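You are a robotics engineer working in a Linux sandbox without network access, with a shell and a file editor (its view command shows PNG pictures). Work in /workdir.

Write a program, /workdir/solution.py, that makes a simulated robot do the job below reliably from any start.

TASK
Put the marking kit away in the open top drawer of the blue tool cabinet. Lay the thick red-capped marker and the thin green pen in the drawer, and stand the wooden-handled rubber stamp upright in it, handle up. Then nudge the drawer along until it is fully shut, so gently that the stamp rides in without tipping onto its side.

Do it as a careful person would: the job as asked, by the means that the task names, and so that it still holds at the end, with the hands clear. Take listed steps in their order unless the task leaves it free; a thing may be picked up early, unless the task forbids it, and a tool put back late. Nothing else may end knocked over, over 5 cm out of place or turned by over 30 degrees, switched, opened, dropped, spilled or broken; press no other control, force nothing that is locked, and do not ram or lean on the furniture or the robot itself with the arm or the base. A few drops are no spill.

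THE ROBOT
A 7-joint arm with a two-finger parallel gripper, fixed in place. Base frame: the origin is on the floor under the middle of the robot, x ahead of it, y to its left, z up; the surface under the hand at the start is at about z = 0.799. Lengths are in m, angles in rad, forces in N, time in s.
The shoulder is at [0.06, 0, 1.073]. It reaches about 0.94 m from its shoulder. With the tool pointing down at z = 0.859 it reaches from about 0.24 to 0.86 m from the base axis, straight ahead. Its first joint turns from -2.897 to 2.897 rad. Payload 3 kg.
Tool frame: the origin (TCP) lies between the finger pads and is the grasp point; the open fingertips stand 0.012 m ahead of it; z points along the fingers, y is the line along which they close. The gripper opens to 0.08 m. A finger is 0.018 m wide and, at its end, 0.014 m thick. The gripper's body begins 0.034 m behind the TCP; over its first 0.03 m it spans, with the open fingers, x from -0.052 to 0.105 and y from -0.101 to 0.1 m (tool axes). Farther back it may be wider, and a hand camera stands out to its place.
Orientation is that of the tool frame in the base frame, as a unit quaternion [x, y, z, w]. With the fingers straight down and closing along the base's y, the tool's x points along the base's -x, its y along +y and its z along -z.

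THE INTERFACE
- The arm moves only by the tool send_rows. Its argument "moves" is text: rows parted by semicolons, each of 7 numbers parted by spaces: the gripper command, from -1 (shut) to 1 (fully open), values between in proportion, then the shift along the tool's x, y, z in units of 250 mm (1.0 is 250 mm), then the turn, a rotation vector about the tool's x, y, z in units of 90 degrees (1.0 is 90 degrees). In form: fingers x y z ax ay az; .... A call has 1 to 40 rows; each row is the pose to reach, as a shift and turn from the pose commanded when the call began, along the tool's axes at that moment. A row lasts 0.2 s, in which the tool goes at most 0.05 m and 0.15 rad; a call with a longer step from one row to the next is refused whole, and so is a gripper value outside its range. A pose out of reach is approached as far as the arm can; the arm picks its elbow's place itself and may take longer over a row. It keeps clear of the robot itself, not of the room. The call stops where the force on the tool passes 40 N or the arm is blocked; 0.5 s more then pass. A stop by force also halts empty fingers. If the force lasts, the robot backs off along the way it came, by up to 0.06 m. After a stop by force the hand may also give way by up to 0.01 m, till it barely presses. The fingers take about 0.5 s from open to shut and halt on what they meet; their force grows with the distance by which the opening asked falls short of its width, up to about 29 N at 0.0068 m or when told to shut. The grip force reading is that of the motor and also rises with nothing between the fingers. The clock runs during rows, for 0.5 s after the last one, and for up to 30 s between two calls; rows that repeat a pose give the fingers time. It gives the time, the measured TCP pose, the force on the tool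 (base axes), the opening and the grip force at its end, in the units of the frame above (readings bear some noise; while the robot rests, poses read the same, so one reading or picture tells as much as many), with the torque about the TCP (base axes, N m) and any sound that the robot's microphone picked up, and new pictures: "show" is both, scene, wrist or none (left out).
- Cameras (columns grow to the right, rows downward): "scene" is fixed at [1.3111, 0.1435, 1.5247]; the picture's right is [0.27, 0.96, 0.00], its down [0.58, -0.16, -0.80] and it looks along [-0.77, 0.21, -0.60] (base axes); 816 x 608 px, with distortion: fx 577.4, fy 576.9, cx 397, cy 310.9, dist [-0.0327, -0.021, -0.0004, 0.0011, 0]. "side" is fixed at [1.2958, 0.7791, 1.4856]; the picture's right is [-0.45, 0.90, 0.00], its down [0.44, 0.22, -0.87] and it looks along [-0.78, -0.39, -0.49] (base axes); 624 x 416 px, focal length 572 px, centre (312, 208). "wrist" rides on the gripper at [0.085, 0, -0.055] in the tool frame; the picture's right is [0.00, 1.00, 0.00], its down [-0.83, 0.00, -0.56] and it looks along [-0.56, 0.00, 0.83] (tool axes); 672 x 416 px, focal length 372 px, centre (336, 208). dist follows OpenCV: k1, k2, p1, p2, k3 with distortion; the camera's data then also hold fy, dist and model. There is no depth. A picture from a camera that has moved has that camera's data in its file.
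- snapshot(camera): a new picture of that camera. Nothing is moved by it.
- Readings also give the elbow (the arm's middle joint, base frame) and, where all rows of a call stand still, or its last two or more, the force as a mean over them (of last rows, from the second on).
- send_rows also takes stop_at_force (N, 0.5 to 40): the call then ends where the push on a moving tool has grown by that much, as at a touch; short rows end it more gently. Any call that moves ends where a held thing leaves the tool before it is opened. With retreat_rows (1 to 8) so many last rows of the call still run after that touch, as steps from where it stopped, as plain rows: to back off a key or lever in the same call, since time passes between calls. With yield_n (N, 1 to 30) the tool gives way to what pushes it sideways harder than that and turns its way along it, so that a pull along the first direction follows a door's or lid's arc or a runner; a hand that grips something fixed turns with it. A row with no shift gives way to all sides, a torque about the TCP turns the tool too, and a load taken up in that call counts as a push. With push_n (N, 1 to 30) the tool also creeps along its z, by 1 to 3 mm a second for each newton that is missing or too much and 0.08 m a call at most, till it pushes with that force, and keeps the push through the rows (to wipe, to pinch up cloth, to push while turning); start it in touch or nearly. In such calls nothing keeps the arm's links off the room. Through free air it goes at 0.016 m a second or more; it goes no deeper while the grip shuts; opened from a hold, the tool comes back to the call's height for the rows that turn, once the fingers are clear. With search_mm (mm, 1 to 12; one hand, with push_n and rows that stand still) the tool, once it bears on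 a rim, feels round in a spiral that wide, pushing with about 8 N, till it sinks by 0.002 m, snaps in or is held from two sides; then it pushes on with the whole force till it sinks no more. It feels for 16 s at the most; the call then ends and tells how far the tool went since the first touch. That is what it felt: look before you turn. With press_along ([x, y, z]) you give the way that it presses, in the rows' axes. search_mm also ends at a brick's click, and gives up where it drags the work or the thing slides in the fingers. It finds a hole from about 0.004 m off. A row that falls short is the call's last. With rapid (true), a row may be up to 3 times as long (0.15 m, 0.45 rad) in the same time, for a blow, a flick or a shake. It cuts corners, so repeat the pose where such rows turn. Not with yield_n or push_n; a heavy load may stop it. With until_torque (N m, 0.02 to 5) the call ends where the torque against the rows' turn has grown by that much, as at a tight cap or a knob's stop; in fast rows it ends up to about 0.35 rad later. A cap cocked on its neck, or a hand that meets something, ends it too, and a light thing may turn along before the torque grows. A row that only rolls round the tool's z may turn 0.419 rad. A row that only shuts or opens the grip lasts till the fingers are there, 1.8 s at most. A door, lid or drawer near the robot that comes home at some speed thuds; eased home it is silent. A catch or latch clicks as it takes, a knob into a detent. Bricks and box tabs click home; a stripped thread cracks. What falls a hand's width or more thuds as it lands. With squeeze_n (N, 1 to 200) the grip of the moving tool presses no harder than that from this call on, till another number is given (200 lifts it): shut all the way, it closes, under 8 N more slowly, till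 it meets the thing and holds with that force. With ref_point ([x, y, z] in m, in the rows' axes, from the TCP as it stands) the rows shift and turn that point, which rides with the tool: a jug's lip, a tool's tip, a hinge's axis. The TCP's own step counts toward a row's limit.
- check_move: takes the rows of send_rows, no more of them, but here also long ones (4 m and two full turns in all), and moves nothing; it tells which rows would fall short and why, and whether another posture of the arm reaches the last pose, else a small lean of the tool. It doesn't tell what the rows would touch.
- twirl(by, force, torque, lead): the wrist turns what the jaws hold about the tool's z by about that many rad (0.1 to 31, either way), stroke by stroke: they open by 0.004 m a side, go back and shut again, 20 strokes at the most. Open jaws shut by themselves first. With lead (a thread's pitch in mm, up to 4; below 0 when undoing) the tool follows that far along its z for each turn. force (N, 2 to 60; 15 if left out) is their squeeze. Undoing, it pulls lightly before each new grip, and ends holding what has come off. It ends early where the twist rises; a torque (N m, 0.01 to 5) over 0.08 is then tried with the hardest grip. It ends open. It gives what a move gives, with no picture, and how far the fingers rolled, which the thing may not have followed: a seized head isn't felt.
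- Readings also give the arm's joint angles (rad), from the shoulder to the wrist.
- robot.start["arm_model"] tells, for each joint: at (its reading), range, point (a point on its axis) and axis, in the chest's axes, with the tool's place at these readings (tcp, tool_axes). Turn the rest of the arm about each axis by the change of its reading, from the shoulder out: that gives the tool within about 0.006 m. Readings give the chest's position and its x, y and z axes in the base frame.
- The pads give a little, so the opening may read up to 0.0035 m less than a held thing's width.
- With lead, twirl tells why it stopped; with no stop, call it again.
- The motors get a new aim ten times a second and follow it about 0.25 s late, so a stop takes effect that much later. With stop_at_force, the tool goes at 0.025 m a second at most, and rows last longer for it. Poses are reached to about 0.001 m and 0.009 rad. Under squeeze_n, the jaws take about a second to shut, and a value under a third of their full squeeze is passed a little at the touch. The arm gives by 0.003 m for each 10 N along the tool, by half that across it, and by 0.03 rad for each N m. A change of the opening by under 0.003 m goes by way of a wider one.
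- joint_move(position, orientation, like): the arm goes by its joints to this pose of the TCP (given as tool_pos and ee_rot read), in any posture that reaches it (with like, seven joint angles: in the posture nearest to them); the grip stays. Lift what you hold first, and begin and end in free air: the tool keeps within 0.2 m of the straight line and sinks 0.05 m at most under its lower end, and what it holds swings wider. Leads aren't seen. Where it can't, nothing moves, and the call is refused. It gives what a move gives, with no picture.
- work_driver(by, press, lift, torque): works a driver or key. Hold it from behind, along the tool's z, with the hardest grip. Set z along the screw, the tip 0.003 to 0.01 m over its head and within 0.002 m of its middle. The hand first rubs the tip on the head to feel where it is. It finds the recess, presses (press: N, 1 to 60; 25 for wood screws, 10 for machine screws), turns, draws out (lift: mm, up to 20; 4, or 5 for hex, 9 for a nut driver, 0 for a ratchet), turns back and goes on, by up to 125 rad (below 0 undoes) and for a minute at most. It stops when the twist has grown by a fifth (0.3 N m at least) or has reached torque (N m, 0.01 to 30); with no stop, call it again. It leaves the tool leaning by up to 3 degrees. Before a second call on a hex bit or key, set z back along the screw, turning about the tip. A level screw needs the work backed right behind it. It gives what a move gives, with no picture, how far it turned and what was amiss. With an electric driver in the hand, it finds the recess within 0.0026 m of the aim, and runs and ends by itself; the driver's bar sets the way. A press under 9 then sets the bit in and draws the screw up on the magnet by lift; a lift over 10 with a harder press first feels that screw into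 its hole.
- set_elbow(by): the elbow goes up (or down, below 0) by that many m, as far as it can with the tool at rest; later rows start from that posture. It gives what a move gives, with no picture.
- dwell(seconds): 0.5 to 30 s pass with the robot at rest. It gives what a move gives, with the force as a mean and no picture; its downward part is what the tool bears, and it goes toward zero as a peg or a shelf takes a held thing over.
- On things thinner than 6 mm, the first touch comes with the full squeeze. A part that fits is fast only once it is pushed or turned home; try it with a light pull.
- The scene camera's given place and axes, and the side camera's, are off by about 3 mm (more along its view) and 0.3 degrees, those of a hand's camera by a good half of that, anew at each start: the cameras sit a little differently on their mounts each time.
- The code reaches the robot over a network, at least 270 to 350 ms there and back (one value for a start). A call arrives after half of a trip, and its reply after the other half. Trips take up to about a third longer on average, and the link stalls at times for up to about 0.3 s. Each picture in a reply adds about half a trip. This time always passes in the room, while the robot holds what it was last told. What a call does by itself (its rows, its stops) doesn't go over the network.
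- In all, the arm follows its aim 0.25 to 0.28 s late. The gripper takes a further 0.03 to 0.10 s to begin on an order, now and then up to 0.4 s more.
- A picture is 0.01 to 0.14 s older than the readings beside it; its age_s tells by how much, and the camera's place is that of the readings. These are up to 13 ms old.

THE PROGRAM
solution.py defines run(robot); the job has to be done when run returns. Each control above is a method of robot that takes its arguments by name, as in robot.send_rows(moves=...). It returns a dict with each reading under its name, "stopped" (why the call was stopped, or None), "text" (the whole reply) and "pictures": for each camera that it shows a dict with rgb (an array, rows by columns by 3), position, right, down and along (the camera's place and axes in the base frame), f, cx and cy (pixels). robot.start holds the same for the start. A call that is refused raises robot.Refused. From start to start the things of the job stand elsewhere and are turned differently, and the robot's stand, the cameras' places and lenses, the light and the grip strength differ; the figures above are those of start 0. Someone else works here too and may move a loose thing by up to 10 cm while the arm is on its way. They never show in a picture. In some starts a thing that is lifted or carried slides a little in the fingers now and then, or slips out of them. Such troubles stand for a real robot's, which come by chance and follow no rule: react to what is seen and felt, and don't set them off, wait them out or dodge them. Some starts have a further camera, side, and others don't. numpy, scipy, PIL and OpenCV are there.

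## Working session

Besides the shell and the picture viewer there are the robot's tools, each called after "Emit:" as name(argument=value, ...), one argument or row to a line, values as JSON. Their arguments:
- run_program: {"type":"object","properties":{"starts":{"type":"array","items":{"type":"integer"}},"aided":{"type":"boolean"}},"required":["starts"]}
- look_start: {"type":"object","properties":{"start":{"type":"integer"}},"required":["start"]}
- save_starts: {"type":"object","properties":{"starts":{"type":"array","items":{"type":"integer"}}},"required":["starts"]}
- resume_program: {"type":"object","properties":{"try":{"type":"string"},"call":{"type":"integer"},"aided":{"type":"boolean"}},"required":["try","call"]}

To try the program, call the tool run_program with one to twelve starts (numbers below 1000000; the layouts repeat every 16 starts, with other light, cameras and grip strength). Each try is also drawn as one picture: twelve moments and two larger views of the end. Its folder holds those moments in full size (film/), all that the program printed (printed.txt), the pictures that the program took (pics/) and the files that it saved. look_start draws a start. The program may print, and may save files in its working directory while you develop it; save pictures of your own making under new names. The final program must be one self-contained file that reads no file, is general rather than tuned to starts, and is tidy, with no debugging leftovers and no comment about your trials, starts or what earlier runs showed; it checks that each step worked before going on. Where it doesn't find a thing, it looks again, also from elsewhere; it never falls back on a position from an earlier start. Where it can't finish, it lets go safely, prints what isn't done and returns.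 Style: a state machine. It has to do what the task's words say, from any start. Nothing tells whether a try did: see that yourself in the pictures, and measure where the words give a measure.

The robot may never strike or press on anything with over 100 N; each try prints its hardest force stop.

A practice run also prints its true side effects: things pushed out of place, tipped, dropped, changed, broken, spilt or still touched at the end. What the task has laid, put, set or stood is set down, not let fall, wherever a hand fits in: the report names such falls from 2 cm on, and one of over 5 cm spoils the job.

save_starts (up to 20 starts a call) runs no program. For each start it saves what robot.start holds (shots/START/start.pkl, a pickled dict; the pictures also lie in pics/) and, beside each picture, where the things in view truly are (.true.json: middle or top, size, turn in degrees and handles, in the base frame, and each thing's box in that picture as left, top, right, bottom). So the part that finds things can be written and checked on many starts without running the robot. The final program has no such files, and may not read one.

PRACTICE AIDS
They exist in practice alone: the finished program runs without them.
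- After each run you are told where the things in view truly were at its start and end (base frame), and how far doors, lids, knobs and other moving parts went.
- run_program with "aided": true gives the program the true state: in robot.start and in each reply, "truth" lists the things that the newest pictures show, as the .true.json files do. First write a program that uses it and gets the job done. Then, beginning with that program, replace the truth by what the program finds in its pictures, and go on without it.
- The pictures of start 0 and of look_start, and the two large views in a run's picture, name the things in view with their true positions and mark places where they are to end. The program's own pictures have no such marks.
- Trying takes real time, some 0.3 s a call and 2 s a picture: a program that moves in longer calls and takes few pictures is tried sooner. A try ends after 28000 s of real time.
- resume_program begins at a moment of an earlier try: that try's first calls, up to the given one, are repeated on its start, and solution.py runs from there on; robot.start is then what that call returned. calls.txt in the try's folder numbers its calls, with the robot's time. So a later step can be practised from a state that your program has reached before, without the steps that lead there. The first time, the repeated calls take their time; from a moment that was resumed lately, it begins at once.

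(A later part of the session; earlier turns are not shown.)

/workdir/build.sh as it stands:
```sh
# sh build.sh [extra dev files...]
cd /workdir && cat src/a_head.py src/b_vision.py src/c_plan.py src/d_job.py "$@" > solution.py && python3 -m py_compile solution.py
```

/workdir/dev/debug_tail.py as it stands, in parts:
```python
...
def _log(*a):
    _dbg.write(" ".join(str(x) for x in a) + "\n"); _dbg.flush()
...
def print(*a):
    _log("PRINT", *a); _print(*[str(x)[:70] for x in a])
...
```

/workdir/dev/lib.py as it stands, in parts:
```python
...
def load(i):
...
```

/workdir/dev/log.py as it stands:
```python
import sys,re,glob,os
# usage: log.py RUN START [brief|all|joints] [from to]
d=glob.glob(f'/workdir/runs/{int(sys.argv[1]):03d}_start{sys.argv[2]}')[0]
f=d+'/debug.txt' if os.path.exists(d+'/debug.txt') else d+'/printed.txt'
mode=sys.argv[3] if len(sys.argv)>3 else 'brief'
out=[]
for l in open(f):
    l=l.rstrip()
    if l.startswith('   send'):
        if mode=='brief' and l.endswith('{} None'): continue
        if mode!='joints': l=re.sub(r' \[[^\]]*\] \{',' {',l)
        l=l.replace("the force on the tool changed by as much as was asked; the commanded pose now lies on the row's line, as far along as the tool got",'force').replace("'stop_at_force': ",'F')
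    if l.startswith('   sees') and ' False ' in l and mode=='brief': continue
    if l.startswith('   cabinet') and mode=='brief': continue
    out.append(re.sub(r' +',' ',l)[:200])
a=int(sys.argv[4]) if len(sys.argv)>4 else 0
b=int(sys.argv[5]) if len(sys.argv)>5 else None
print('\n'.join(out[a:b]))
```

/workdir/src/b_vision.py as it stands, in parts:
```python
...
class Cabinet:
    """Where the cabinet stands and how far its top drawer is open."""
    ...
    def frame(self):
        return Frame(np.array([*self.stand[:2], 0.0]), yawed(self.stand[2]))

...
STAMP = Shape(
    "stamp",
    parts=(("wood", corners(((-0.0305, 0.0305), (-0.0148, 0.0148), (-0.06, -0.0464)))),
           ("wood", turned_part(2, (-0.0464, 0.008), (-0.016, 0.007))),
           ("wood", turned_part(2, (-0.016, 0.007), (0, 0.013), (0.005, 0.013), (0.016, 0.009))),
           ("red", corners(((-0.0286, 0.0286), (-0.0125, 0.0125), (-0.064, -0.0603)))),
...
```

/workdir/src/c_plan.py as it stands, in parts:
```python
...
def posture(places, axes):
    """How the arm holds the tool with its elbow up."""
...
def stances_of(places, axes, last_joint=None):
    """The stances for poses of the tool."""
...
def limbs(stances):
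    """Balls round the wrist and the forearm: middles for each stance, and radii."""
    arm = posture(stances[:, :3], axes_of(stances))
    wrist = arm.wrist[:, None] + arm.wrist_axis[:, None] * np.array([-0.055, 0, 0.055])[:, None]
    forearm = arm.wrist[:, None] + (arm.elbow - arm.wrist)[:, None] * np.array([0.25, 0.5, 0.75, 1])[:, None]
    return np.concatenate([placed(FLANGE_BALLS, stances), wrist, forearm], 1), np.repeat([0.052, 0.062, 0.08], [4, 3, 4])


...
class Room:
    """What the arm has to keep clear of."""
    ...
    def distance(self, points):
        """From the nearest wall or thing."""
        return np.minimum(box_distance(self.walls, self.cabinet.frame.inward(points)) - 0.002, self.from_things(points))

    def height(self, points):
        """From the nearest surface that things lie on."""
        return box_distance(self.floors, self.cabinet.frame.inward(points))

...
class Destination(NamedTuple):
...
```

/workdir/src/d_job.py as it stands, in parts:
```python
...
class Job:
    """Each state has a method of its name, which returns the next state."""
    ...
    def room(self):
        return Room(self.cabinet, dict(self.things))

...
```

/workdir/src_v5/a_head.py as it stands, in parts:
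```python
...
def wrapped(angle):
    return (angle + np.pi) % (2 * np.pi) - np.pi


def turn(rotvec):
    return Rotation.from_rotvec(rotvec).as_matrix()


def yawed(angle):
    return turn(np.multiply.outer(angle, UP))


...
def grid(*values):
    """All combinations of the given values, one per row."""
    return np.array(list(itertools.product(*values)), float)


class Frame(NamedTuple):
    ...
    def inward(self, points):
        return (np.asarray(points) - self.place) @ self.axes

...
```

```bash
cd /workdir && cat > dev/tail_under.py <<'E'


# ---- DEV ONLY: lay the stamp under the cabinet's front edge once, to practise getting it out
_destinations = Job.destinations
def _under(self, room, shape):
    rest = room.things[shape].rest
    if shape is STAMP and self.tries["under"] == 0:
        rng = np.random.default_rng(int(abs(self.arm.robot.start["tool_pos"][0]) * 1e4))
        if rest == 0:
            spots = grid([-0.05, 0, 0.05], [-0.2, -0.15], np.radians(np.arange(0, 360, 15)))
            yield Destination("drawer", 1, spots, np.zeros(len(spots)))
        else:
            spots = grid(rng.uniform(-.15, .08) + np.array([-.02, 0, .02]), np.arange(-0.05, 0.04, 0.005), np.radians(np.arange(0, 360, 15)))
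            want = rng.uniform(0, 6.28)
            yield Destination("drawer", 1, spots, 60 * (0.04 - spots[:, 1]) + 3 * np.abs(wrapped(spots[:, 2] - want)))
    yield from _destinations(self, room, shape)
Job.destinations = _under
_sd = Job.set_down
def _sd2(self, surface, rest):
    shape = self.held.shape
    _sd(self, surface, rest)
    if shape is STAMP and (self.move.seen.rest > 0 or rest == 0):
        self.tries["under"] += 1
        _log("PRINT DEV laid at", np.round(self.cabinet.frame.inward(self.things[STAMP].frame.place), 3))
        del self.things[STAMP]
Job.set_down = _sd2
E
sh build.sh dev/debug_tail.py dev/tail_under.py
```

```text
(no output)
```

Emit:
run_program(
  starts=[200,201,203,204,208,211],
  aided=true,
)

```text
start 200: the program ran to its end; ended at 226 s after 90 calls; force stops 0; side effects: none; picture: runs/015_start200/film.png
truly, at the start (base frame, m): marker pen middle [0.346, 0.604, 0.969], turned -163.0 degrees; top tool cabinet drawer inside top [0.5, 0.249, 0.799], turned 0.0 degrees; pen middle [0.252, 0.551, 0.965], turned 94.0 degrees; rubber stamp middle [0.323, 0.785, 0.999], turned -2.0 degrees; top tool cabinet drawer middle [0.5, 0.149, 0.841], slid to 0.36 (shut 0.0, open 0.375)
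truly, at the end (base frame, m): marker pen middle [0.648, 0.577, 0.808], turned -89.0 degrees; pen middle [0.563, 0.575, 0.803], turned 90.0 degrees; rubber stamp middle [0.474, 0.573, 0.838], turned 91.0 degrees; top tool cabinet drawer middle [0.5, 0.509, 0.841], slid to -0.0 (shut 0.0, open 0.375); polishing cloth middle [0.53, 0.62, 0.961]; lab beaker middle [0.73, 0.536, 1.007], turned 90.0 degrees; measuring jug middle [0.71, 0.7, 1.032], turned 90.0 degrees; second tool cabinet drawer middle [0.5, 0.509, 0.694], slid to 0.0 (shut 0.0, open 0.375)
truly, parts that move: top tool cabinet drawer slides from 0 (shut) to 375 (open) mm: 360 at the start, -0 to 360 on the way, -0 at the end; second tool cabinet drawer slides from 0 (shut) to 375 (open) mm: 0 at the start, 0 to 0 on the way, 0 at the end; third tool cabinet drawer slides from 0 (shut) to 375 (open) mm: 0 at the start, 0 to 0 on the way, 0 at the end
The kit is put away and the drawer is shut.

start 201: the program ran to its end; ended at 521 s after 211 calls; force stops 0; side effects: none; picture: runs/015_start201/film.png
truly, at the start (base frame, m): marker pen middle [0.284, 0.753, 0.969], turned -84.0 degrees; top tool cabinet drawer inside top [0.4, 0.349, 0.799], turned 0.0 degrees; pen middle [0.334, 0.518, 0.965], turned -165.0 degrees; rubber stamp middle [0.247, 0.894, 0.999], turned -36.0 degrees; top tool cabinet drawer middle [0.4, 0.249, 0.841], slid to 0.36 (shut 0.0, open 0.375); polishing cloth middle [0.431, 0.72, 0.961]
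truly, at the end (base frame, m): marker pen middle [0.547, 0.634, 0.808], turned -90.0 degrees; pen middle [0.248, 0.732, 0.804], turned 90.0 degrees; rubber stamp middle [0.337, 0.647, 0.838], turned 93.0 degrees; top tool cabinet drawer middle [0.4, 0.609, 0.841], slid to -0.0 (shut 0.0, open 0.375); polishing cloth middle [0.431, 0.72, 0.961]; lab beaker middle [0.691, 0.61, 1.007], turned 90.0 degrees; measuring jug middle [0.61, 0.8, 1.032], turned 90.0 degrees; second tool cabinet drawer middle [0.4, 0.609, 0.694], slid to 0.0 (shut 0.0, open 0.375)
truly, parts that move: top tool cabinet drawer slides from 0 (shut) to 375 (open) mm: 360 at the start, -0 to 363.4 on the way, -0 at the end; second tool cabinet drawer slides from 0 (shut) to 375 (open) mm: 0 at the start, 0 to 0 on the way, 0 at the end; third tool cabinet drawer slides from 0 (shut) to 375 (open) mm: 0 at the start, 0 to 0 on the way, 0 at the end
grip: the marker is not where it was
carry: the pen is no longer in the fingers
carry: the move was stopped in row 10: the held thing left the tool; t
carry: the move was stopped in row 24: the held thing left the tool; t
The kit is put away and the drawer is shut.

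start 203: the program ran to its end; ended at 554 s after 241 calls; force stops 0; side effects: none; picture: runs/015_start203/film.png
truly, at the start (base frame, m): marker pen middle [0.63, 0.385, 0.969], turned 57.0 degrees; top tool cabinet drawer inside top [0.636, 0.07, 0.799], turned -45.0 degrees; pen middle [0.624, 0.467, 0.965], turned 59.0 degrees; rubber stamp middle [0.816, 0.401, 0.999], turned 142.0 degrees; top tool cabinet drawer middle [0.565, -0.001, 0.841], slid to 0.36 (shut 0.0, open 0.375)
truly, at the end (base frame, m): marker pen middle [0.973, 0.193, 0.807], turned 45.0 degrees; pen middle [0.825, 0.468, 0.804], turned 45.0 degrees; rubber stamp middle [0.856, 0.292, 0.838], turned -135.0 degrees; top tool cabinet drawer middle [0.82, 0.254, 0.841], slid to 0.0 (shut 0.0, open 0.375); lab beaker middle [0.953, 0.122, 1.007], turned 45.0 degrees; polishing cloth middle [0.92, 0.31, 0.961]; measuring jug middle [1.103, 0.24, 1.032], turned 45.0 degrees; second tool cabinet drawer middle [0.82, 0.254, 0.694], slid to 0.0 (shut 0.0, open 0.375)
truly, parts that move: top tool cabinet drawer slides from 0 (shut) to 375 (open) mm: 360 at the start, -0 to 360 on the way, 0 at the end; second tool cabinet drawer slides from 0 (shut) to 375 (open) mm: 0 at the start, 0 to 0 on the way, 0 at the end; third tool cabinet drawer slides from 0 (shut) to 375 (open) mm: 0 at the start, 0 to 0 on the way, 0 at the end
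grip: the marker is not where it was
carry: the move was stopped in row 8: the held thing left the tool; th
carry: the stamp is no longer in the fingers
The kit is put away and the drawer is shut.

start 204: the program ran to its end; ended at 233 s after 87 calls; force stops 0; side effects: none; picture: runs/015_start204/film.png
truly, at the start (base frame, m): marker pen middle [0.771, 0.073, 0.969], turned -121.0 degrees; top tool cabinet drawer inside top [0.6, -0.248, 0.799], turned -45.0 degrees; pen middle [0.596, 0.081, 0.965], turned 159.0 degrees; rubber stamp middle [0.786, 0.34, 0.999], turned 103.0 degrees; top tool cabinet drawer middle [0.529, -0.319, 0.841], slid to 0.36 (shut 0.0, open 0.375)
truly, at the end (base frame, m): marker pen middle [0.941, -0.121, 0.808], turned -135.0 degrees; pen middle [0.772, 0.134, 0.804], turned -135.0 degrees; rubber stamp middle [0.836, -0.018, 0.838], turned -149.0 degrees; top tool cabinet drawer middle [0.784, -0.065, 0.841], slid to -0.0 (shut 0.0, open 0.375); polishing cloth middle [0.884, -0.008, 0.961]; lab beaker middle [0.982, -0.261, 1.007], turned 45.0 degrees; measuring jug middle [1.068, -0.078, 1.032], turned 45.0 degrees; second tool cabinet drawer middle [0.784, -0.065, 0.694], slid to 0.0 (shut 0.0, open 0.375)
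truly, parts that move: top tool cabinet drawer slides from 0 (shut) to 375 (open) mm: 360 at the start, -0 to 360 on the way, -0 at the end; second tool cabinet drawer slides from 0 (shut) to 375 (open) mm: 0 at the start, 0 to 0 on the way, 0 at the end
The kit is put away and the drawer is shut.

start 208: the program ran to its end; ended at 276 s after 110 calls; force stops 0; side effects: none; picture: runs/015_start208/film.png
truly, at the start (base frame, m): marker pen middle [0.431, 0.718, 0.969], turned -65.0 degrees; top tool cabinet drawer inside top [0.55, 0.299, 0.799], turned 0.0 degrees; pen middle [0.275, 0.706, 0.965], turned -102.0 degrees; rubber stamp middle [0.434, 0.602, 0.999], turned -72.0 degrees; top tool cabinet drawer middle [0.55, 0.199, 0.841], slid to 0.36 (shut 0.0, open 0.375)
truly, at the end (base frame, m): marker pen middle [0.7, 0.655, 0.808], turned -90.0 degrees; pen middle [0.375, 0.628, 0.804], turned 45.0 degrees; rubber stamp middle [0.552, 0.629, 0.838], turned -105.0 degrees; top tool cabinet drawer middle [0.55, 0.559, 0.841], slid to -0.0 (shut 0.0, open 0.375); lab beaker middle [0.73, 0.56, 1.007], turned 90.0 degrees; polishing cloth middle [0.581, 0.67, 0.961]; measuring jug middle [0.76, 0.75, 1.032], turned 90.0 degrees; second tool cabinet drawer middle [0.55, 0.559, 0.694], slid to 0.0 (shut 0.0, open 0.375)
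truly, parts that move: top tool cabinet drawer slides from 0 (shut) to 375 (open) mm: 360 at the start, -0 to 360 on the way, -0 at the end; second tool cabinet drawer slides from 0 (shut) to 375 (open) mm: 0 at the start, 0 to 0 on the way, 0 at the end; third tool cabinet drawer slides from 0 (shut) to 375 (open) mm: 0 at the start, 0 to 0 on the way, 0 at the end
carry: the move was stopped in row 14: the held thing left the tool; t
The kit is put away and the drawer is shut.

start 211: the program ran to its end; ended at 238 s after 91 calls; force stops 0; side effects: none; picture: runs/015_start211/film.png
truly, at the start (base frame, m): marker pen middle [0.407, 0.686, 0.969], turned -11.0 degrees; top tool cabinet drawer inside top [0.55, 0.399, 0.799], turned 0.0 degrees; pen middle [0.28, 0.619, 0.965], turned 96.0 degrees; rubber stamp middle [0.273, 0.718, 0.999], turned 180.0 degrees; top tool cabinet drawer middle [0.55, 0.299, 0.841], slid to 0.36 (shut 0.0, open 0.375)
truly, at the end (base frame, m): marker pen middle [0.4, 0.728, 0.808], turned -90.0 degrees; pen middle [0.703, 0.727, 0.804], turned 90.0 degrees; rubber stamp middle [0.551, 0.73, 0.838], turned -88.0 degrees; top tool cabinet drawer middle [0.55, 0.659, 0.841], slid to -0.0 (shut 0.0, open 0.375); lab beaker middle [0.726, 0.66, 1.007], turned 90.0 degrees; polishing cloth middle [0.581, 0.77, 0.961]; measuring jug middle [0.76, 0.85, 1.032], turned 90.0 degrees; second tool cabinet drawer middle [0.55, 0.659, 0.694], slid to 0.0 (shut 0.0, open 0.375)
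truly, parts that move: top tool cabinet drawer slides from 0 (shut) to 375 (open) mm: 360 at the start, -0 to 360 on the way, -0 at the end; third tool cabinet drawer slides from 0 (shut) to 375 (open) mm: 0 at the start, 0 to 0 on the way, 0 at the end; second tool cabinet drawer slides from 0 (shut) to 375 (open) mm: 0 at the start, 0 to 0 on the way, 0 at the end
The kit is put away and the drawer is shut.
```

```bash
cd /workdir && for s in 201 203; do echo == $s; python3 dev/log.py 15 $s brief | grep -v "sees \(marker\|pen\)" | grep -v "^CHOOSE\|{F5} None" | awk '/stamp>/{f=1} f' | cut -c1-150 | head -75; done
```

```text
== 201
APPROACH #107 stamp>drawer1
 sees stamp True top 0 [0.2479 0.8944 1.024 ] 146 0.17 [0.9 1. ] err 1mm tilt 0
GRIP #111 stamp>drawer1
 grip [ 0.249 0.896 1.022 1.147 -0. -0.785] 0.066 [ 0. -0. -0.003]
 sees stamp True top 0 [0.2479 0.8944 1.024 ] 145 0.14 [0.92 1. ] err 1mm tilt 0
 sees stamp True top 0 [0.2488 0.8956 1.024 ] 146 0.1 [0.92 0.99] err 2mm tilt 0
 send #119 271.1 10 [0.2478, 0.8961, 1.0217] [0.2, -0.1, 0.4] 0.0661 0.0 {F3} None
CARRY #121 stamp>drawer1
SET_DOWN #123 stamp>drawer1
 send #124 296.0 39 [0.3449, 0.2882, 0.8181] [-0.3, 0.9, 0.3] 0.0257 33.7 {F3} stopped in row 33: force
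 sees stamp True drawer 1 [0.3451 0.2879 0.8125] 137 0.2 [0.97 1. ] err 1mm tilt 92
APPROACH #129 stamp>drawer1
 sees stamp True drawer 1 [0.3406 0.2845 0.8125] 137 0.19 [0.98 1. ] err 5mm tilt 92
GRIP #133 stamp>drawer1
 grip [ 0.341 0.285 0.814 3.958 -0. -0.291] 0.048 [-0. 0. 0.002]
 sees stamp True drawer 1 [0.3406 0.2845 0.8125] 137 0.19 [0.98 0.99] err 5mm tilt 92
 send #141 336.2 11 [0.3413, 0.2851, 0.8145] [0.1, 0.2, 0.7] 0.0473 0.1 {F3} None
CARRY #143 stamp>drawer1
 send #144 346.9 40 [0.4147, 0.3728, 0.8384] [-0.2, -0.3, 0.2] 0.0001 27.8 {} stopped in row 24: the held thing left the tool; the commanded pose is n
PRINT carry: the move was stopped in row 24: the held thing left the tool; the commanded pose is now the measured one
RECOVER #144
 sees stamp True drawer 1 [0.414 0.3577 0.8125] 74 0.2 [0.97 1. ] err 1mm tilt 92
 cpu do_choose 4.6
APPROACH #151 stamp>drawer1
 sees stamp True drawer 1 [0.413 0.3579 0.8125] 74 0.19 [0.98 1. ] err 2mm tilt 92
 cpu do_choose 4.2
 cpu do_approach 5.0
GRIP #154 stamp>drawer1
 grip [ 0.413 0.358 0.814 2.868 -0. -0.291] 0.048 [-0. 0. 0.002]
 sees stamp True drawer 1 [0.4121 0.3582 0.8125] 74 0.16 [0.98 1. ] err 3mm tilt 92
 sees stamp True drawer 1 [0.4121 0.3582 0.8125] 74 0.16 [0.93 0.81] err 3mm tilt 92
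 send #161 382.1 12 [0.4131, 0.3585, 0.8137] [-0.4, -0.4, -0.4] 0.0482 0.0 {F3} None
CARRY #163 stamp>drawer1
SET_DOWN #164 stamp>drawer1
 send #165 399.0 37 [0.4685, 0.4382, 0.8136] [-0.7, 0.0, 0.1] 0.0256 35.8 {F3} stopped in row 27: force
PRINT DEV laid at [ 0.072 -0.051 0.812]
 sees stamp True drawer 1 [0.4692 0.4379 0.8125] 1 0.19 [0.97 1. ] err 3mm tilt 92
APPROACH #170 stamp>drawer0
 sees stamp True drawer 1 [0.4692 0.4384 0.8125] 1 0.2 [0.99 1. ] err 3mm tilt 92
GRIP #173 stamp>drawer0
 grip [ 0.469 0.438 0.814 1.586 -0. -0.349] 0.054 [-0. -0. 0.002]
 sees stamp True drawer 1 [0.4692 0.4384 0.8125] 1 0.16 [0.98 1. ] err 3mm tilt 92
 send #180 424.7 9 [0.4684, 0.4375, 0.8134] [0.2, 0.8, 0.4] 0.0535 0.0 {F3} None
CARRY #182 stamp>drawer0
SET_DOWN #186 stamp>drawer0
 held fit None [0.84 0.37]
 send #188 450.8 37 [0.3382, 0.2849, 0.8723] [-0.5, -0.6, 0.2] 0.0252 35.6 {F3} stopped in row 17: force
 send #189 452.5 24 [0.3384, 0.2848, 0.8723] [-0.4, 0.6, 0.4] 0.0252 36.5 {F6} stopped in row 4: force
PRINT DEV laid at [-0.059 -0.204 0.863]
 sees stamp True drawer 0 [0.3406 0.2834 0.863 ] 93 0.22 [0.98 1. ] err 4mm tilt 0
INSPECT #194
 sees stamp True drawer 0 [0.3375 0.2852 0.863 ] 93 0.48 [0.98 1. ] err 1mm tilt 0
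NUDGE #198
 send #202 482.2 set_elbow [0.3955, 0.0477, 0.9224] [-1.6, 0.3, -0.2] 0.0001 28.2 {'by': 0.0501360200067984} None
 send #203 488.9 29 [0.3959, 0.0921, 0.9236] [-0.5, -4.8, 0.8] 0.0001 28.1 {F10} None
 send #204 502.7 40 [0.3944, 0.4158, 0.922] [0.6, -2.9, 1.2] 0.0001 27.7 {F10} None
 send #205 508.7 34 [0.3955, 0.4419, 0.9227] [-1.5, -3.3, 1.3] 0.0001 27.5 {F10} stopped in row 25: force heard: click
CONFIRM #207
 confirm felt 0.0 seen 0.0009999999999996123
PRINT The kit is put away and the drawer is shut.
== 203
APPROACH #63 stamp>drawer1
 sees stamp True top 0 [0.8166 0.3979 1.024 ] 143 0.18 [0.93 1. ] err 3mm tilt 0
GRIP #68 stamp>drawer1
 grip [ 0.817 0.4 1.022 1.107 -0. -0.698] 0.066 [ 0. -0. -0.003]
 sees stamp True top 0 [0.8164 0.3993 1.024 ] 143 0.14 [0.93 1. ] err 2mm tilt 0
 sees stamp True top 0 [0.8164 0.3993 1.024 ] 143 0.11 [0.94 0.99] err 2mm tilt 0
 send #77 152.1 10 [0.8175, 0.399, 1.023] [0.5, 0.3, 0.6] 0.066 0.1 {F3} None
CARRY #79 stamp>drawer1
SET_DOWN #82 stamp>drawer1
 send #83 178.8 38 [0.5542, 0.0578, 0.8176] [1.3, 0.4, 0.1] 0.0256 28.6 {F3} stopped in row 32: force
 sees stamp True drawer 1 [0.5594 0.0631 0.8125] -167 0.2 [0.96 1. ] err 3mm tilt 92
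APPROACH #88 stamp>drawer1
 sees stamp True drawer 1 [0.5593 0.0611 0.8125] -168 0.15 [0.93 1. ] err 4mm tilt 92
GRIP #93 stamp>drawer1
 grip [ 0.559 0.061 0.814 1.775 -0. -0.291] 0.048 [-0. 0. 0.002]
 sees stamp True drawer 1 [0.5593 0.0611 0.8125] -168 0.1 [0.93 1. ] err 4mm tilt 92
 sees stamp True drawer 1 [0.5593 0.0611 0.8125] -168 0.1 [0.93 0.96] err 4mm tilt 92
 send #102 216.3 14 [0.5607, 0.06, 0.8131] [0.2, 0.0, 1.4] 0.048 0.4 {F3} stopped in row 14: force
CARRY #104 stamp>drawer1
 send #105 224.8 8 [0.5597, 0.0617, 0.9645] [0.4, 0.1, 0.4] 0.0001 24.1 {} stopped in row 8: the held thing left the tool; the commanded pose is now t
PRINT carry: the move was stopped in row 8: the held thing left the tool; the commanded pose is now the measured one
RECOVER #105
SEARCH #112 stamp
 sees stamp True drawer 1 [0.5491 0.0808 0.8125] -154 0.24 [0.97 1. ] err 3mm tilt 92
APPROACH #117 stamp>drawer1
 sees stamp True drawer 1 [0.55 0.0812 0.8125] -154 0.15 [0.93 1. ] err 4mm tilt 92
GRIP #122 stamp>drawer1
 grip [ 0.55 0.081 0.814 2.019 -0. -0.291] 0.048 [-0. 0. 0.002]
 sees stamp True drawer 1 [0.5498 0.0817 0.8125] -154 0.11 [0.93 1. ] err 3mm tilt 92
 sees stamp True drawer 1 [0.5493 0.0814 0.8125] -153 0.08 [0.93 0.92] err 3mm tilt 92
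 send #130 269.2 12 [0.5489, 0.0813, 0.8132] [0.0, 0.8, -1.2] 0.0481 0.0 {F3} None
CARRY #132 stamp>drawer1
SET_DOWN #135 stamp>drawer1
 send #136 296.8 38 [0.7409, 0.0817, 0.8131] [-0.7, 1.1, 1.2] 0.0253 26.3 {F3} stopped in row 29: force
PRINT DEV laid at [ 0.065 -0.051 0.812]
 sees stamp NONE
SEARCH #141 stamp
SEARCH #147 stamp
 sees stamp True drawer 1 [0.7401 0.0807 0.8125] 118 0.24 [0.95 1. ] err 4mm tilt 92
 cpu do_choose 5.3
APPROACH #152 stamp>drawer1
 sees stamp True drawer 1 [0.7406 0.0798 0.8125] 118 0.16 [0.95 1. ] err 5mm tilt 92
 cpu do_choose 5.3
 cpu do_approach 6.4
GRIP #157 stamp>drawer1
 grip [ 0.719 0.068 0.813 0.494 -0. -0.145] 0.038 [-0.025 0. 0.004]
 sees stamp True drawer 1 [0.7406 0.0798 0.8125] 118 0.13 [0.95 1. ] err 5mm tilt 92
 sees stamp True drawer 1 [0.7406 0.0798 0.8125] 118 0.13 [0.93 0.75] err 5mm tilt 92
 send #165 358.6 11 [0.7198, 0.0684, 0.813] [-0.2, -0.6, -0.7] 0.0374 0.1 {F3} None
CARRY #167 stamp>drawer1
PRINT carry: the stamp is no longer in the fingers
RECOVER #167
 sees stamp True drawer 1 [0.7426 0.0794 0.8125] 118 0.2 [0.95 1. ] err 5mm tilt 92
 cpu do_choose 5.2
APPROACH #174 stamp>drawer1
 sees stamp True drawer 1 [0.743 0.0796 0.8125] 118 0.16 [0.95 1. ] err 4mm tilt 92
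 cpu do_choose 5.2
 cpu do_approach 6.2
GRIP #178 stamp>drawer1
 grip [ 0.721 0.068 0.813 0.494 -0. -0.145] 0.038 [-0.025 0. 0.004]
 sees stamp True drawer 1 [0.743 0.0796 0.8125] 118 0.13 [0.95 1. ] err 4mm tilt 92
 sees stamp True drawer 1 [0.743 0.0796 0.8125] 118 0.13 [0.93 0.75] err 4mm tilt 92
 send #185 402.4 10 [0.7221, 0.0661, 0.8129] [-1.0, 0.1, 0.2] 0.0381 0.0 {F3} None
CARRY #187 stamp>drawer1
SET_DOWN #188 stamp>drawer1
 send #189 420.3 39 [0.6264, 0.0253, 0.8131] [-0.4, -0.4, 0.3] 0.0134 30.8 {F3} stopped in row 27: force
PRINT DEV laid at [-0. -0.172 0.812]
 sees stamp True drawer 1 [0.6102 0.0453 0.8125] -136 0.17 [0.93 1. ] err 4mm tilt 92
APPROACH #194 stamp>drawer0
 sees stamp True drawer 1 [0.6095 0.046 0.8125] -136 0.18 [0.97 1. ] err 3mm tilt 92
GRIP #199 stamp>drawer0
 grip [ 0.608 0.047 0.815 2.344 -0. 0.698] 0.054 [ 0. -0. 0.003]
 sees stamp True drawer 1 [0.6095 0.046 0.8125] -136 0.14 [0.97 1. ] err 3mm tilt 92
 sees stamp True drawer 1 [0.6091 0.0463 0.8125] -136 0.1 [0.98 1. ] err 3mm tilt 92
 send #208 454.7 10 [0.6074, 0.0476, 0.8142] [-0.6, -0.5, -0.1] 0.0539 0.1 {F3} None
```

```bash
cd /workdir && python3 dev/log.py 15 201 all | awk '/stamp>/{f=1} f' | grep "send\|cabinet\|^[A-Z]" | cut -c1-130 | sed -n '1,135p' | grep -v "^CHOOSE" | awk '{ if ($1=="cabinet") print "   cab", $(NF-1); else print }' | tail -62; ls runs/015_start201/pics | tail -3
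```

```text
   cab None
 send #159 378.1 10 [0.4163, 0.3571, 0.8226] [-0.2, -0.3, 0.2] 0.0482 0.1 {F5} None
   cab None
 send #161 382.1 12 [0.4131, 0.3585, 0.8137] [-0.4, -0.4, -0.4] 0.0482 0.0 {F3} None
 send #162 385.2 10 [0.4127, 0.3588, 0.814] [-0.5, 0.0, 0.3] 0.0256 35.7 {} None
 send #163 387.1 5 [0.4133, 0.3588, 0.8397] [0.5, -0.2, -0.2] 0.0256 35.7 {} None
CARRY #163 stamp>drawer1
 send #164 392.7 22 [0.4691, 0.4387, 0.8326] [-0.1, -0.4, -0.7] 0.0256 35.6 {} None
SET_DOWN #164 stamp>drawer1
 send #165 399.0 37 [0.4685, 0.4382, 0.8136] [-0.7, 0.0, 0.1] 0.0256 35.8 {F3} stopped in row 27: force
 send #166 401.8 8 [0.4685, 0.4382, 0.8136] [0.7, -0.6, -0.2] 0.0555 0.1 {} None
 send #167 404.2 7 [0.4683, 0.426, 0.8567] [-0.7, 0.3, -0.4] 0.0555 0.0 {} None
 send #168 406.3 6 [0.4692, 0.4257, 0.9176] [0.0, 1.3, -0.8] 0.0555 0.0 {} None
 send #169 407.8 2 [0.469, 0.4255, 0.9176] [-0.2, 0.6, 0.6] 0.0797 0.0 {} None
PRINT DEV laid at [ 0.072 -0.051 0.812]
   cab None
APPROACH #170 stamp>drawer0
 send #171 410.6 3 [0.469, 0.4063, 0.8986] [-0.6, -0.2, 0.4] 0.0797 0.1 {} None
   cab None
GRIP #173 stamp>drawer0
 send #174 414.4 2 [0.4693, 0.4065, 0.8984] [0.2, -1.0, 0.8] 0.0535 0.1 {} None
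 send #175 416.5 6 [0.4697, 0.4223, 0.8579] [-0.3, -0.4, 0.9] 0.0535 0.0 {} None
   cab None
 send #178 421.4 10 [0.4695, 0.4351, 0.8209] [0.2, 0.4, -0.4] 0.0535 0.0 {F5} None
   cab None
 send #180 424.7 9 [0.4684, 0.4375, 0.8134] [0.2, 0.8, 0.4] 0.0535 0.0 {F3} None
 send #181 427.8 11 [0.4684, 0.4375, 0.8136] [0.0, -0.5, -0.1] 0.0255 35.7 {} None
 send #182 429.7 5 [0.4691, 0.4381, 0.8389] [-0.3, -0.3, -0.9] 0.0255 36.2 {} None
CARRY #182 stamp>drawer0
 send #183 431.9 5 [0.4692, 0.4381, 0.9002] [0.4, 0.1, -0.7] 0.0255 35.8 {} None
 send #184 437.8 25 [0.4033, 0.3605, 0.8996] [-0.2, 0.4, -0.2] 0.0255 35.8 {} None
 send #185 443.7 25 [0.337, 0.2836, 0.9011] [0.3, 0.8, -0.9] 0.0255 35.4 {} None
 send #186 445.8 6 [0.3382, 0.2847, 0.8829] [-0.5, 0.1, -0.9] 0.0255 35.9 {} None
SET_DOWN #186 stamp>drawer0
 send #188 450.8 37 [0.3382, 0.2849, 0.8723] [-0.5, -0.6, 0.2] 0.0252 35.6 {F3} stopped in row 17: force
 send #189 452.5 24 [0.3384, 0.2848, 0.8723] [-0.4, 0.6, 0.4] 0.0252 36.5 {F6} stopped in row 4: force
 send #190 455.0 8 [0.3384, 0.2847, 0.8722] [0.4, 0.2, 0.4] 0.0555 0.0 {} None
 send #191 457.3 7 [0.3813, 0.2839, 0.8854] [-0.1, 0.4, -0.5] 0.0555 0.1 {} None
 send #192 459.4 6 [0.3815, 0.2846, 0.9453] [0.5, 0.5, 0.3] 0.0555 0.1 {} None
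 send #193 460.8 2 [0.3815, 0.2846, 0.9454] [0.3, -0.7, 0.2] 0.0798 0.0 {} None
PRINT DEV laid at [-0.059 -0.204 0.863]
   cab 0.36599999999999994
INSPECT #194
 send #195 463.9 6 [0.382, 0.2848, 1.0644] [-0.1, -0.5, 0.4] 0.0798 0.1 {} None
 send #196 468.4 18 [0.4277, 0.4042, 1.1985] [-0.1, -0.3, 0.1] 0.0798 0.1 {} None
 send #197 469.7 2 [0.4283, 0.4008, 1.1994] [-0.6, 0.5, 0.4] 0.0798 0.1 {} None
   cab 0.36299999999999993
NUDGE #198
 send #199 473.1 4 [0.4284, 0.4009, 1.1991] [-0.1, -0.6, -0.3] 0.0001 28.3 {} None
 send #200 477.8 19 [0.3966, 0.0492, 1.0663] [-0.2, 0.3, 0.1] 0.0001 28.0 {} None
 send #201 480.1 7 [0.3958, 0.0473, 0.9228] [0.3, -0.8, 0.6] 0.0001 28.2 {} None
 send #202 482.2 set_elbow [0.3955, 0.0477, 0.9224] [-1.6, 0.3, -0.2] 0.0001 28.2 {'by': 0.0501360200067984} None
 send #203 488.9 29 [0.3959, 0.0921, 0.9236] [-0.5, -4.8, 0.8] 0.0001 28.1 {F10} None
 send #204 502.7 40 [0.3944, 0.4158, 0.922] [0.6, -2.9, 1.2] 0.0001 27.7 {F10} None
 send #205 508.7 34 [0.3955, 0.4419, 0.9227] [-1.5, -3.3, 1.3] 0.0001 27.5 {F10} stopped in row 25: force heard: click
 send #206 510.8 6 [0.3951, 0.4015, 0.922] [0.2, 0.3, -0.7] 0.0001 28.2 {} None
 send #207 513.1 7 [0.396, 0.4023, 1.0419] [-0.1, 0.0, -0.5] 0.0001 27.9 {} None
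CONFIRM #207
 send #208 514.4 2 [0.3966, 0.4015, 1.0645] [-0.6, -0.4, 0.2] 0.0001 27.5 {} None
 send #209 517.8 13 [0.3858, 0.4995, 1.0838] [-0.2, -1.5, 0.7] 0.0001 27.8 {} None
 send #210 520.1 4 [0.3855, 0.4993, 1.0837] [-0.4, -0.2, -0.5] 0.0802 0.0 {} None
PRINT The kit is put away and the drawer is shut.
227_wrist.png
241_wrist.json
241_wrist.png
```

```bash
cd /workdir && ls runs/015_start201/film; ls runs/015_start201/pics | grep png | tail -12; grep "#18[4-9]" runs/015_start201/debug.txt | cut -c1-170; python3 - <<'E'
import cv2,glob,numpy as np
fs=sorted(glob.glob('/workdir/runs/015_start201/pics/*wrist.png'))[-5:-2]
print(fs)
cv2.imwrite('/workdir/dev/o.jpg',np.vstack([np.clip(255*(cv2.imread(f)/255.)**.7,0,255).astype(np.uint8) for f in fs]))
E
```

```text
00_0s.png
01_31s.png
02_52s.png
03_92s.png
04_128s.png
05_165s.png
06_209s.png
07_255s.png
08_329s.png
09_412s.png
10_444s.png
11_521s.png
184_scene.png
186_wrist.png
197_wrist.png
199_wrist.png
200_scene.png
203_wrist.png
204_scene.png
206_wrist.png
215_wrist.png
222_wrist.png
227_wrist.png
241_wrist.png
   send #184 437.8 25 [0.4033, 0.3605, 0.8996] [-0.2, 0.4, -0.2] 0.0255 35.8 [1.203, 0.29, -0.403, 2.145, 0.131, 1.058, -0.079] {} None
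   send #185 443.7 25 [0.337, 0.2836, 0.9011] [0.3, 0.8, -0.9] 0.0255 35.4 [1.016, 0.389, -0.471, 2.143, 0.576, 1.637, 0.222] {} None
   send #186 445.8 6 [0.3382, 0.2847, 0.8829] [-0.5, 0.1, -0.9] 0.0255 35.9 [0.899, 0.611, -0.401, 1.965, 0.632, 1.899, 0.152] {} None
SET_DOWN #186 stamp>drawer0
   send #188 450.8 37 [0.3382, 0.2849, 0.8723] [-0.5, -0.6, 0.2] 0.0252 35.6 [0.894, 0.632, -0.394, 1.96, 0.637, 1.885, 0.143] {'stop_at_force': 3} stopped in row 17: the
   send #189 452.5 24 [0.3384, 0.2848, 0.8723] [-0.4, 0.6, 0.4] 0.0252 36.5 [0.892, 0.632, -0.393, 1.958, 0.635, 1.885, 0.143] {'stop_at_force': 6} stopped in row 4: the 
['/workdir/runs/015_start201/pics/206_wrist.png', '/workdir/runs/015_start201/pics/215_wrist.png', '/workdir/runs/015_start201/pics/222_wrist.png']
```

View /workdir/dev/o.jpg

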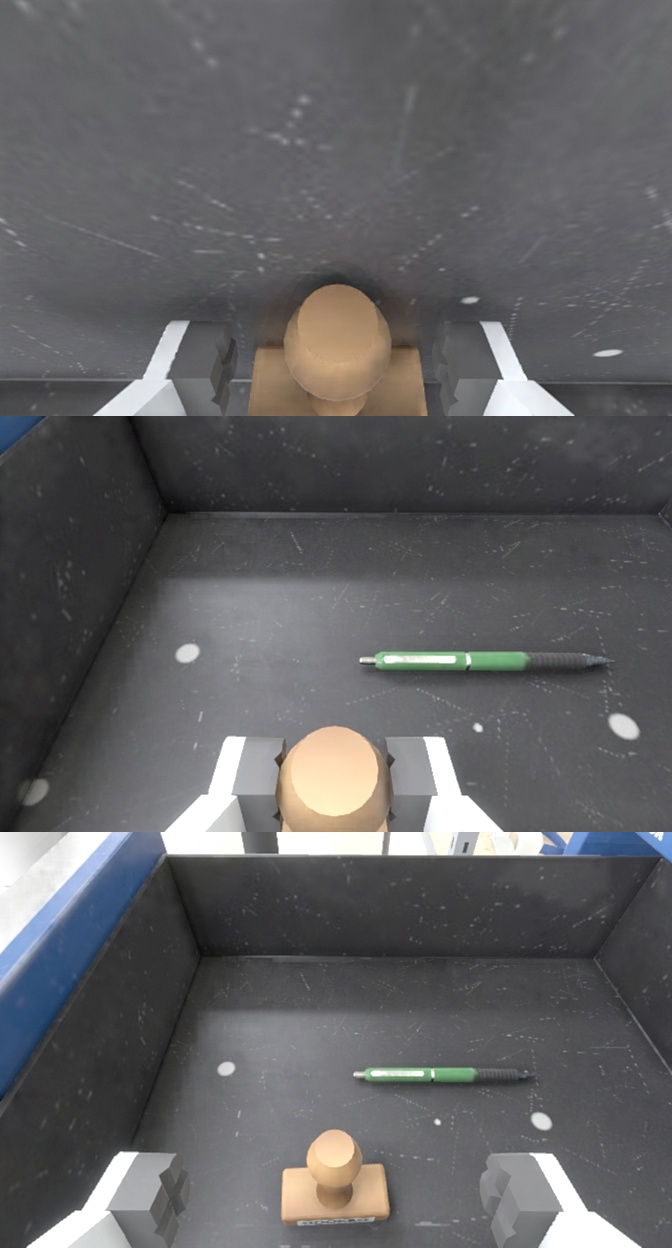

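```bash
cd /workdir && cat > dev/t_fk.py <<'E'
import sys; sys.path.insert(0,'/workdir/dev')
_a=sys.argv; sys.argv=['x']
from mc import *
sys.argv=_a
s,T=load(0); M=s['arm_model']
def fk(q):
    pts=np.array(M['point'],float); ax=np.array(M['axis'],float); tcp=np.array(M['tcp'],float); R=np.array(M['tool_axes'],float)
    pts=np.vstack([pts,tcp])
    for i in range(7):
        Rr=turn(ax[i]*(q[i]-M['at'][i])); pts[i+1:]=(pts[i+1:]-pts[i])@Rr.T+pts[i]; ax[i+1:]=ax[i+1:]@Rr.T; R=R@Rr.T
    return pts+s['chest position'],ax,R
if __name__=='__main__':
    np.set_printoptions(precision=3)
    q=[0.894, 0.632, -0.394, 1.96, 0.637, 1.885, 0.143]
    p,ax,R=fk(q); print(p); print(ax); print(R)
    c=Cabinet(0.4,0.488,0); c.opening=.36
    st=stances_of(p[-1],R.T,q[6]); print(st)
    P=posture(p[-1],R.T); print(P.elbow,P.wrist,P.wrist_axis)
    b,r=limbs(st[None]); room=Room(c,{}); print(np.minimum(room.distance(b[0]),room.height(b[0]))-r); print(b)
E
python3 dev/t_fk.py
```

```text
[[0.06  0.    1.073]
 [0.06  0.    1.073]
 [0.177 0.146 1.328]
 [0.24  0.174 1.283]
 [0.51  0.273 1.016]
 [0.51  0.273 1.016]
 [0.433 0.286 0.902]
 [0.338 0.285 0.873]]
[[ 0.     0.     1.   ]
 [-0.78   0.626  0.   ]
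 [ 0.37   0.461  0.807]
 [-0.526  0.82  -0.227]
 [ 0.568  0.14  -0.811]
 [-0.046  0.989  0.138]
 [-0.957 -0.004 -0.29 ]]
[[-0.29  -0.003  0.957]
 [-0.005  1.     0.002]
 [-0.957 -0.004 -0.29 ]]
[ 0.338  0.285  0.873  0.007 -0.003  1.277]
[0.271 0.122 1.291] [0.511 0.262 1.014] [ 0.085 -0.96  -0.266]
[0.065 0.08  0.077 0.036 0.119 0.076 0.027 0.088 0.143 0.208 0.277]
[[[0.481 0.286 0.916]
  [0.529 0.286 0.931]
  [0.577 0.287 0.945]
  [0.49  0.256 0.887]
  [0.507 0.315 1.028]
  [0.511 0.262 1.014]
  [0.516 0.209 0.999]
  [0.451 0.227 1.083]
  [0.391 0.192 1.152]
  [0.331 0.157 1.222]
  [0.271 0.122 1.291]]]
```

View /workdir/runs/015_start201/film/10_444s.png

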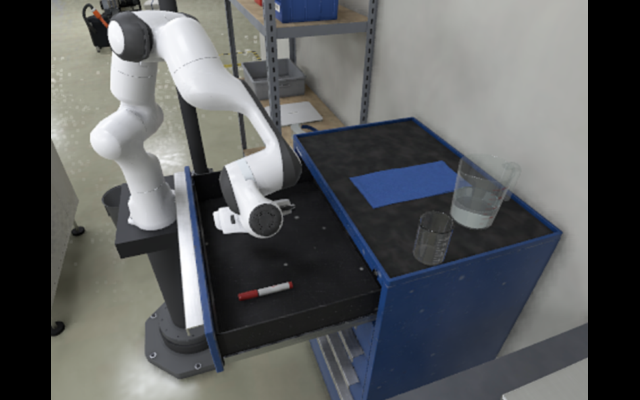

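```bash
cd /workdir && python3 - <<'E'
p='dev/tail_under.py'; s=open(p).read()
s=s.replace('''            yield Destination("drawer", 1, spots, 60 * (0.04 - spots[:, 1]) + 3 * np.abs(wrapped(spots[:, 2] - want)))
''','''            axis = (yawed(np.pi / 2 + spots[:, 2]) @ STAMP.rests[1].axes)[:, 1, 2]
            middle = spots[:, 1] - 0.03 * axis
            for least in (0.012, 0.0, -0.012):
                keep = spots[middle > least]
                yield Destination("drawer", 1, keep, 1 * np.abs(wrapped(keep[:, 2] - want)))
''')
open(p,'w').write(s)
E
sh build.sh dev/debug_tail.py dev/tail_under.py
```

```text
(no output)
```

Emit:
run_program(
  starts=[201,203,217,219],
  aided=true,
)

```text
start 201: the program ran to its end; ended at 382 s after 136 calls; force stops 0; side effects: none; picture: runs/016_start201/film.png
truly, at the start (base frame, m): marker pen middle [0.284, 0.753, 0.969], turned -84.0 degrees; top tool cabinet drawer inside top [0.4, 0.349, 0.799], turned 0.0 degrees; pen middle [0.334, 0.518, 0.965], turned -165.0 degrees; rubber stamp middle [0.247, 0.894, 0.999], turned -36.0 degrees; top tool cabinet drawer middle [0.4, 0.249, 0.841], slid to 0.36 (shut 0.0, open 0.375); polishing cloth middle [0.431, 0.72, 0.961]
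truly, at the end (base frame, m): marker pen middle [0.548, 0.734, 0.808], turned -90.0 degrees; pen middle [0.487, 0.675, 0.804], turned -90.0 degrees; rubber stamp middle [0.305, 0.65, 0.838], turned 90.0 degrees; top tool cabinet drawer middle [0.4, 0.609, 0.841], slid to -0.0 (shut 0.0, open 0.375); polishing cloth middle [0.431, 0.72, 0.961]; lab beaker middle [0.691, 0.61, 1.007], turned 90.0 degrees; measuring jug middle [0.61, 0.8, 1.032], turned 90.0 degrees; second tool cabinet drawer middle [0.4, 0.609, 0.694], slid to 0.0 (shut 0.0, open 0.375)
truly, parts that move: top tool cabinet drawer slides from 0 (shut) to 375 (open) mm: 360 at the start, -0 to 366.5 on the way, -0 at the end; second tool cabinet drawer slides from 0 (shut) to 375 (open) mm: 0 at the start, 0 to 0 on the way, 0 at the end; third tool cabinet drawer slides from 0 (shut) to 375 (open) mm: 0 at the start, 0 to 0 on the way, 0 at the end; fourth tool cabinet drawer slides from 0 (shut) to 375 (open) mm: 0 at the start, 0 to 0 on the way, 0 at the end
The kit is put away and the drawer is shut.

start 203: the program ran to its end; ended at 351 s after 140 calls; force stops 0; side effects: none; picture: runs/016_start203/film.png
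truly, at the start (base frame, m): marker pen middle [0.63, 0.385, 0.969], turned 57.0 degrees; top tool cabinet drawer inside top [0.636, 0.07, 0.799], turned -45.0 degrees; pen middle [0.624, 0.467, 0.965], turned 59.0 degrees; rubber stamp middle [0.816, 0.401, 0.999], turned 142.0 degrees; top tool cabinet drawer middle [0.565, -0.001, 0.841], slid to 0.36 (shut 0.0, open 0.375)
truly, at the end (base frame, m): marker pen middle [0.974, 0.19, 0.808], turned 45.0 degrees; pen middle [0.825, 0.469, 0.804], turned 45.0 degrees; rubber stamp middle [0.82, 0.349, 0.838], turned 44.0 degrees; top tool cabinet drawer middle [0.82, 0.254, 0.841], slid to -0.0 (shut 0.0, open 0.375); lab beaker middle [0.953, 0.122, 1.007], turned 45.0 degrees; polishing cloth middle [0.92, 0.31, 0.961]; measuring jug middle [1.103, 0.24, 1.032], turned 45.0 degrees; second tool cabinet drawer middle [0.82, 0.254, 0.694], slid to 0.0 (shut 0.0, open 0.375)
truly, parts that move: top tool cabinet drawer slides from 0 (shut) to 375 (open) mm: 360 at the start, -0 to 360 on the way, -0 at the end; second tool cabinet drawer slides from 0 (shut) to 375 (open) mm: 0 at the start, 0 to 0 on the way, 0 at the end; third tool cabinet drawer slides from 0 (shut) to 375 (open) mm: 0 at the start, 0 to 0 on the way, 0 at the end
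grip: the move was stopped in row 5: the held thing left the tool; the
carry: the move was stopped in row 14: the held thing left the tool; t
The kit is put away and the drawer is shut.

start 217: the program ran to its end; ended at 297 s after 113 calls; force stops 0; side effects: none; picture: runs/016_start217/film.png
truly, at the start (base frame, m): marker pen middle [0.284, 0.753, 0.969], turned -84.0 degrees; top tool cabinet drawer inside top [0.4, 0.349, 0.799], turned 0.0 degrees; pen middle [0.334, 0.518, 0.965], turned -165.0 degrees; rubber stamp middle [0.247, 0.894, 0.999], turned -36.0 degrees; top tool cabinet drawer middle [0.4, 0.249, 0.841], slid to 0.36 (shut 0.0, open 0.375)
truly, at the end (base frame, m): marker pen middle [0.55, 0.761, 0.808], turned -90.0 degrees; pen middle [0.252, 0.644, 0.804], turned 89.0 degrees; rubber stamp middle [0.399, 0.674, 0.838], turned -46.0 degrees; top tool cabinet drawer middle [0.4, 0.609, 0.841], slid to -0.0 (shut 0.0, open 0.375); polishing cloth middle [0.43, 0.72, 0.961]; lab beaker middle [0.691, 0.61, 1.007], turned 90.0 degrees; measuring jug middle [0.61, 0.8, 1.032], turned 90.0 degrees; second tool cabinet drawer middle [0.4, 0.609, 0.694], slid to 0.0 (shut 0.0, open 0.375)
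truly, parts that move: top tool cabinet drawer slides from 0 (shut) to 375 (open) mm: 360 at the start, -0 to 360 on the way, -0 at the end; second tool cabinet drawer slides from 0 (shut) to 375 (open) mm: 0 at the start, 0 to 0 on the way, 0 at the end; third tool cabinet drawer slides from 0 (shut) to 375 (open) mm: 0 at the start, 0 to 0 on the way, 0 at the end
carry: the move was stopped in row 19: the held thing left the tool; t
The kit is put away and the drawer is shut.

start 219: the program ran to its end; ended at 306 s after 118 calls; force stops 0; side effects: none; picture: runs/016_start219/film.png
truly, at the start (base frame, m): marker pen middle [0.629, 0.385, 0.969], turned 57.0 degrees; top tool cabinet drawer inside top [0.636, 0.07, 0.799], turned -45.0 degrees; pen middle [0.624, 0.467, 0.965], turned 59.0 degrees; rubber stamp middle [0.816, 0.402, 0.999], turned 143.0 degrees; top tool cabinet drawer middle [0.565, -0.001, 0.841], slid to 0.36 (shut 0.0, open 0.375)
truly, at the end (base frame, m): marker pen middle [0.974, 0.191, 0.808], turned 44.0 degrees; pen middle [0.824, 0.468, 0.804], turned 45.0 degrees; rubber stamp middle [0.856, 0.296, 0.838], turned -136.0 degrees; top tool cabinet drawer middle [0.819, 0.254, 0.841], slid to -0.0 (shut 0.0, open 0.375); lab beaker middle [0.953, 0.122, 1.007], turned 45.0 degrees; polishing cloth middle [0.919, 0.311, 0.961]; measuring jug middle [1.103, 0.24, 1.032], turned 45.0 degrees; second tool cabinet drawer middle [0.819, 0.254, 0.694], slid to 0.0 (shut 0.0, open 0.375)
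truly, parts that move: top tool cabinet drawer slides from 0 (shut) to 375 (open) mm: 360 at the start, -0 to 360 on the way, -0 at the end; second tool cabinet drawer slides from 0 (shut) to 375 (open) mm: 0 at the start, 0 to 0 on the way, 0 at the end; third tool cabinet drawer slides from 0 (shut) to 375 (open) mm: 0 at the start, 0 to 0 on the way, 0 at the end
The kit is put away and the drawer is shut.
```

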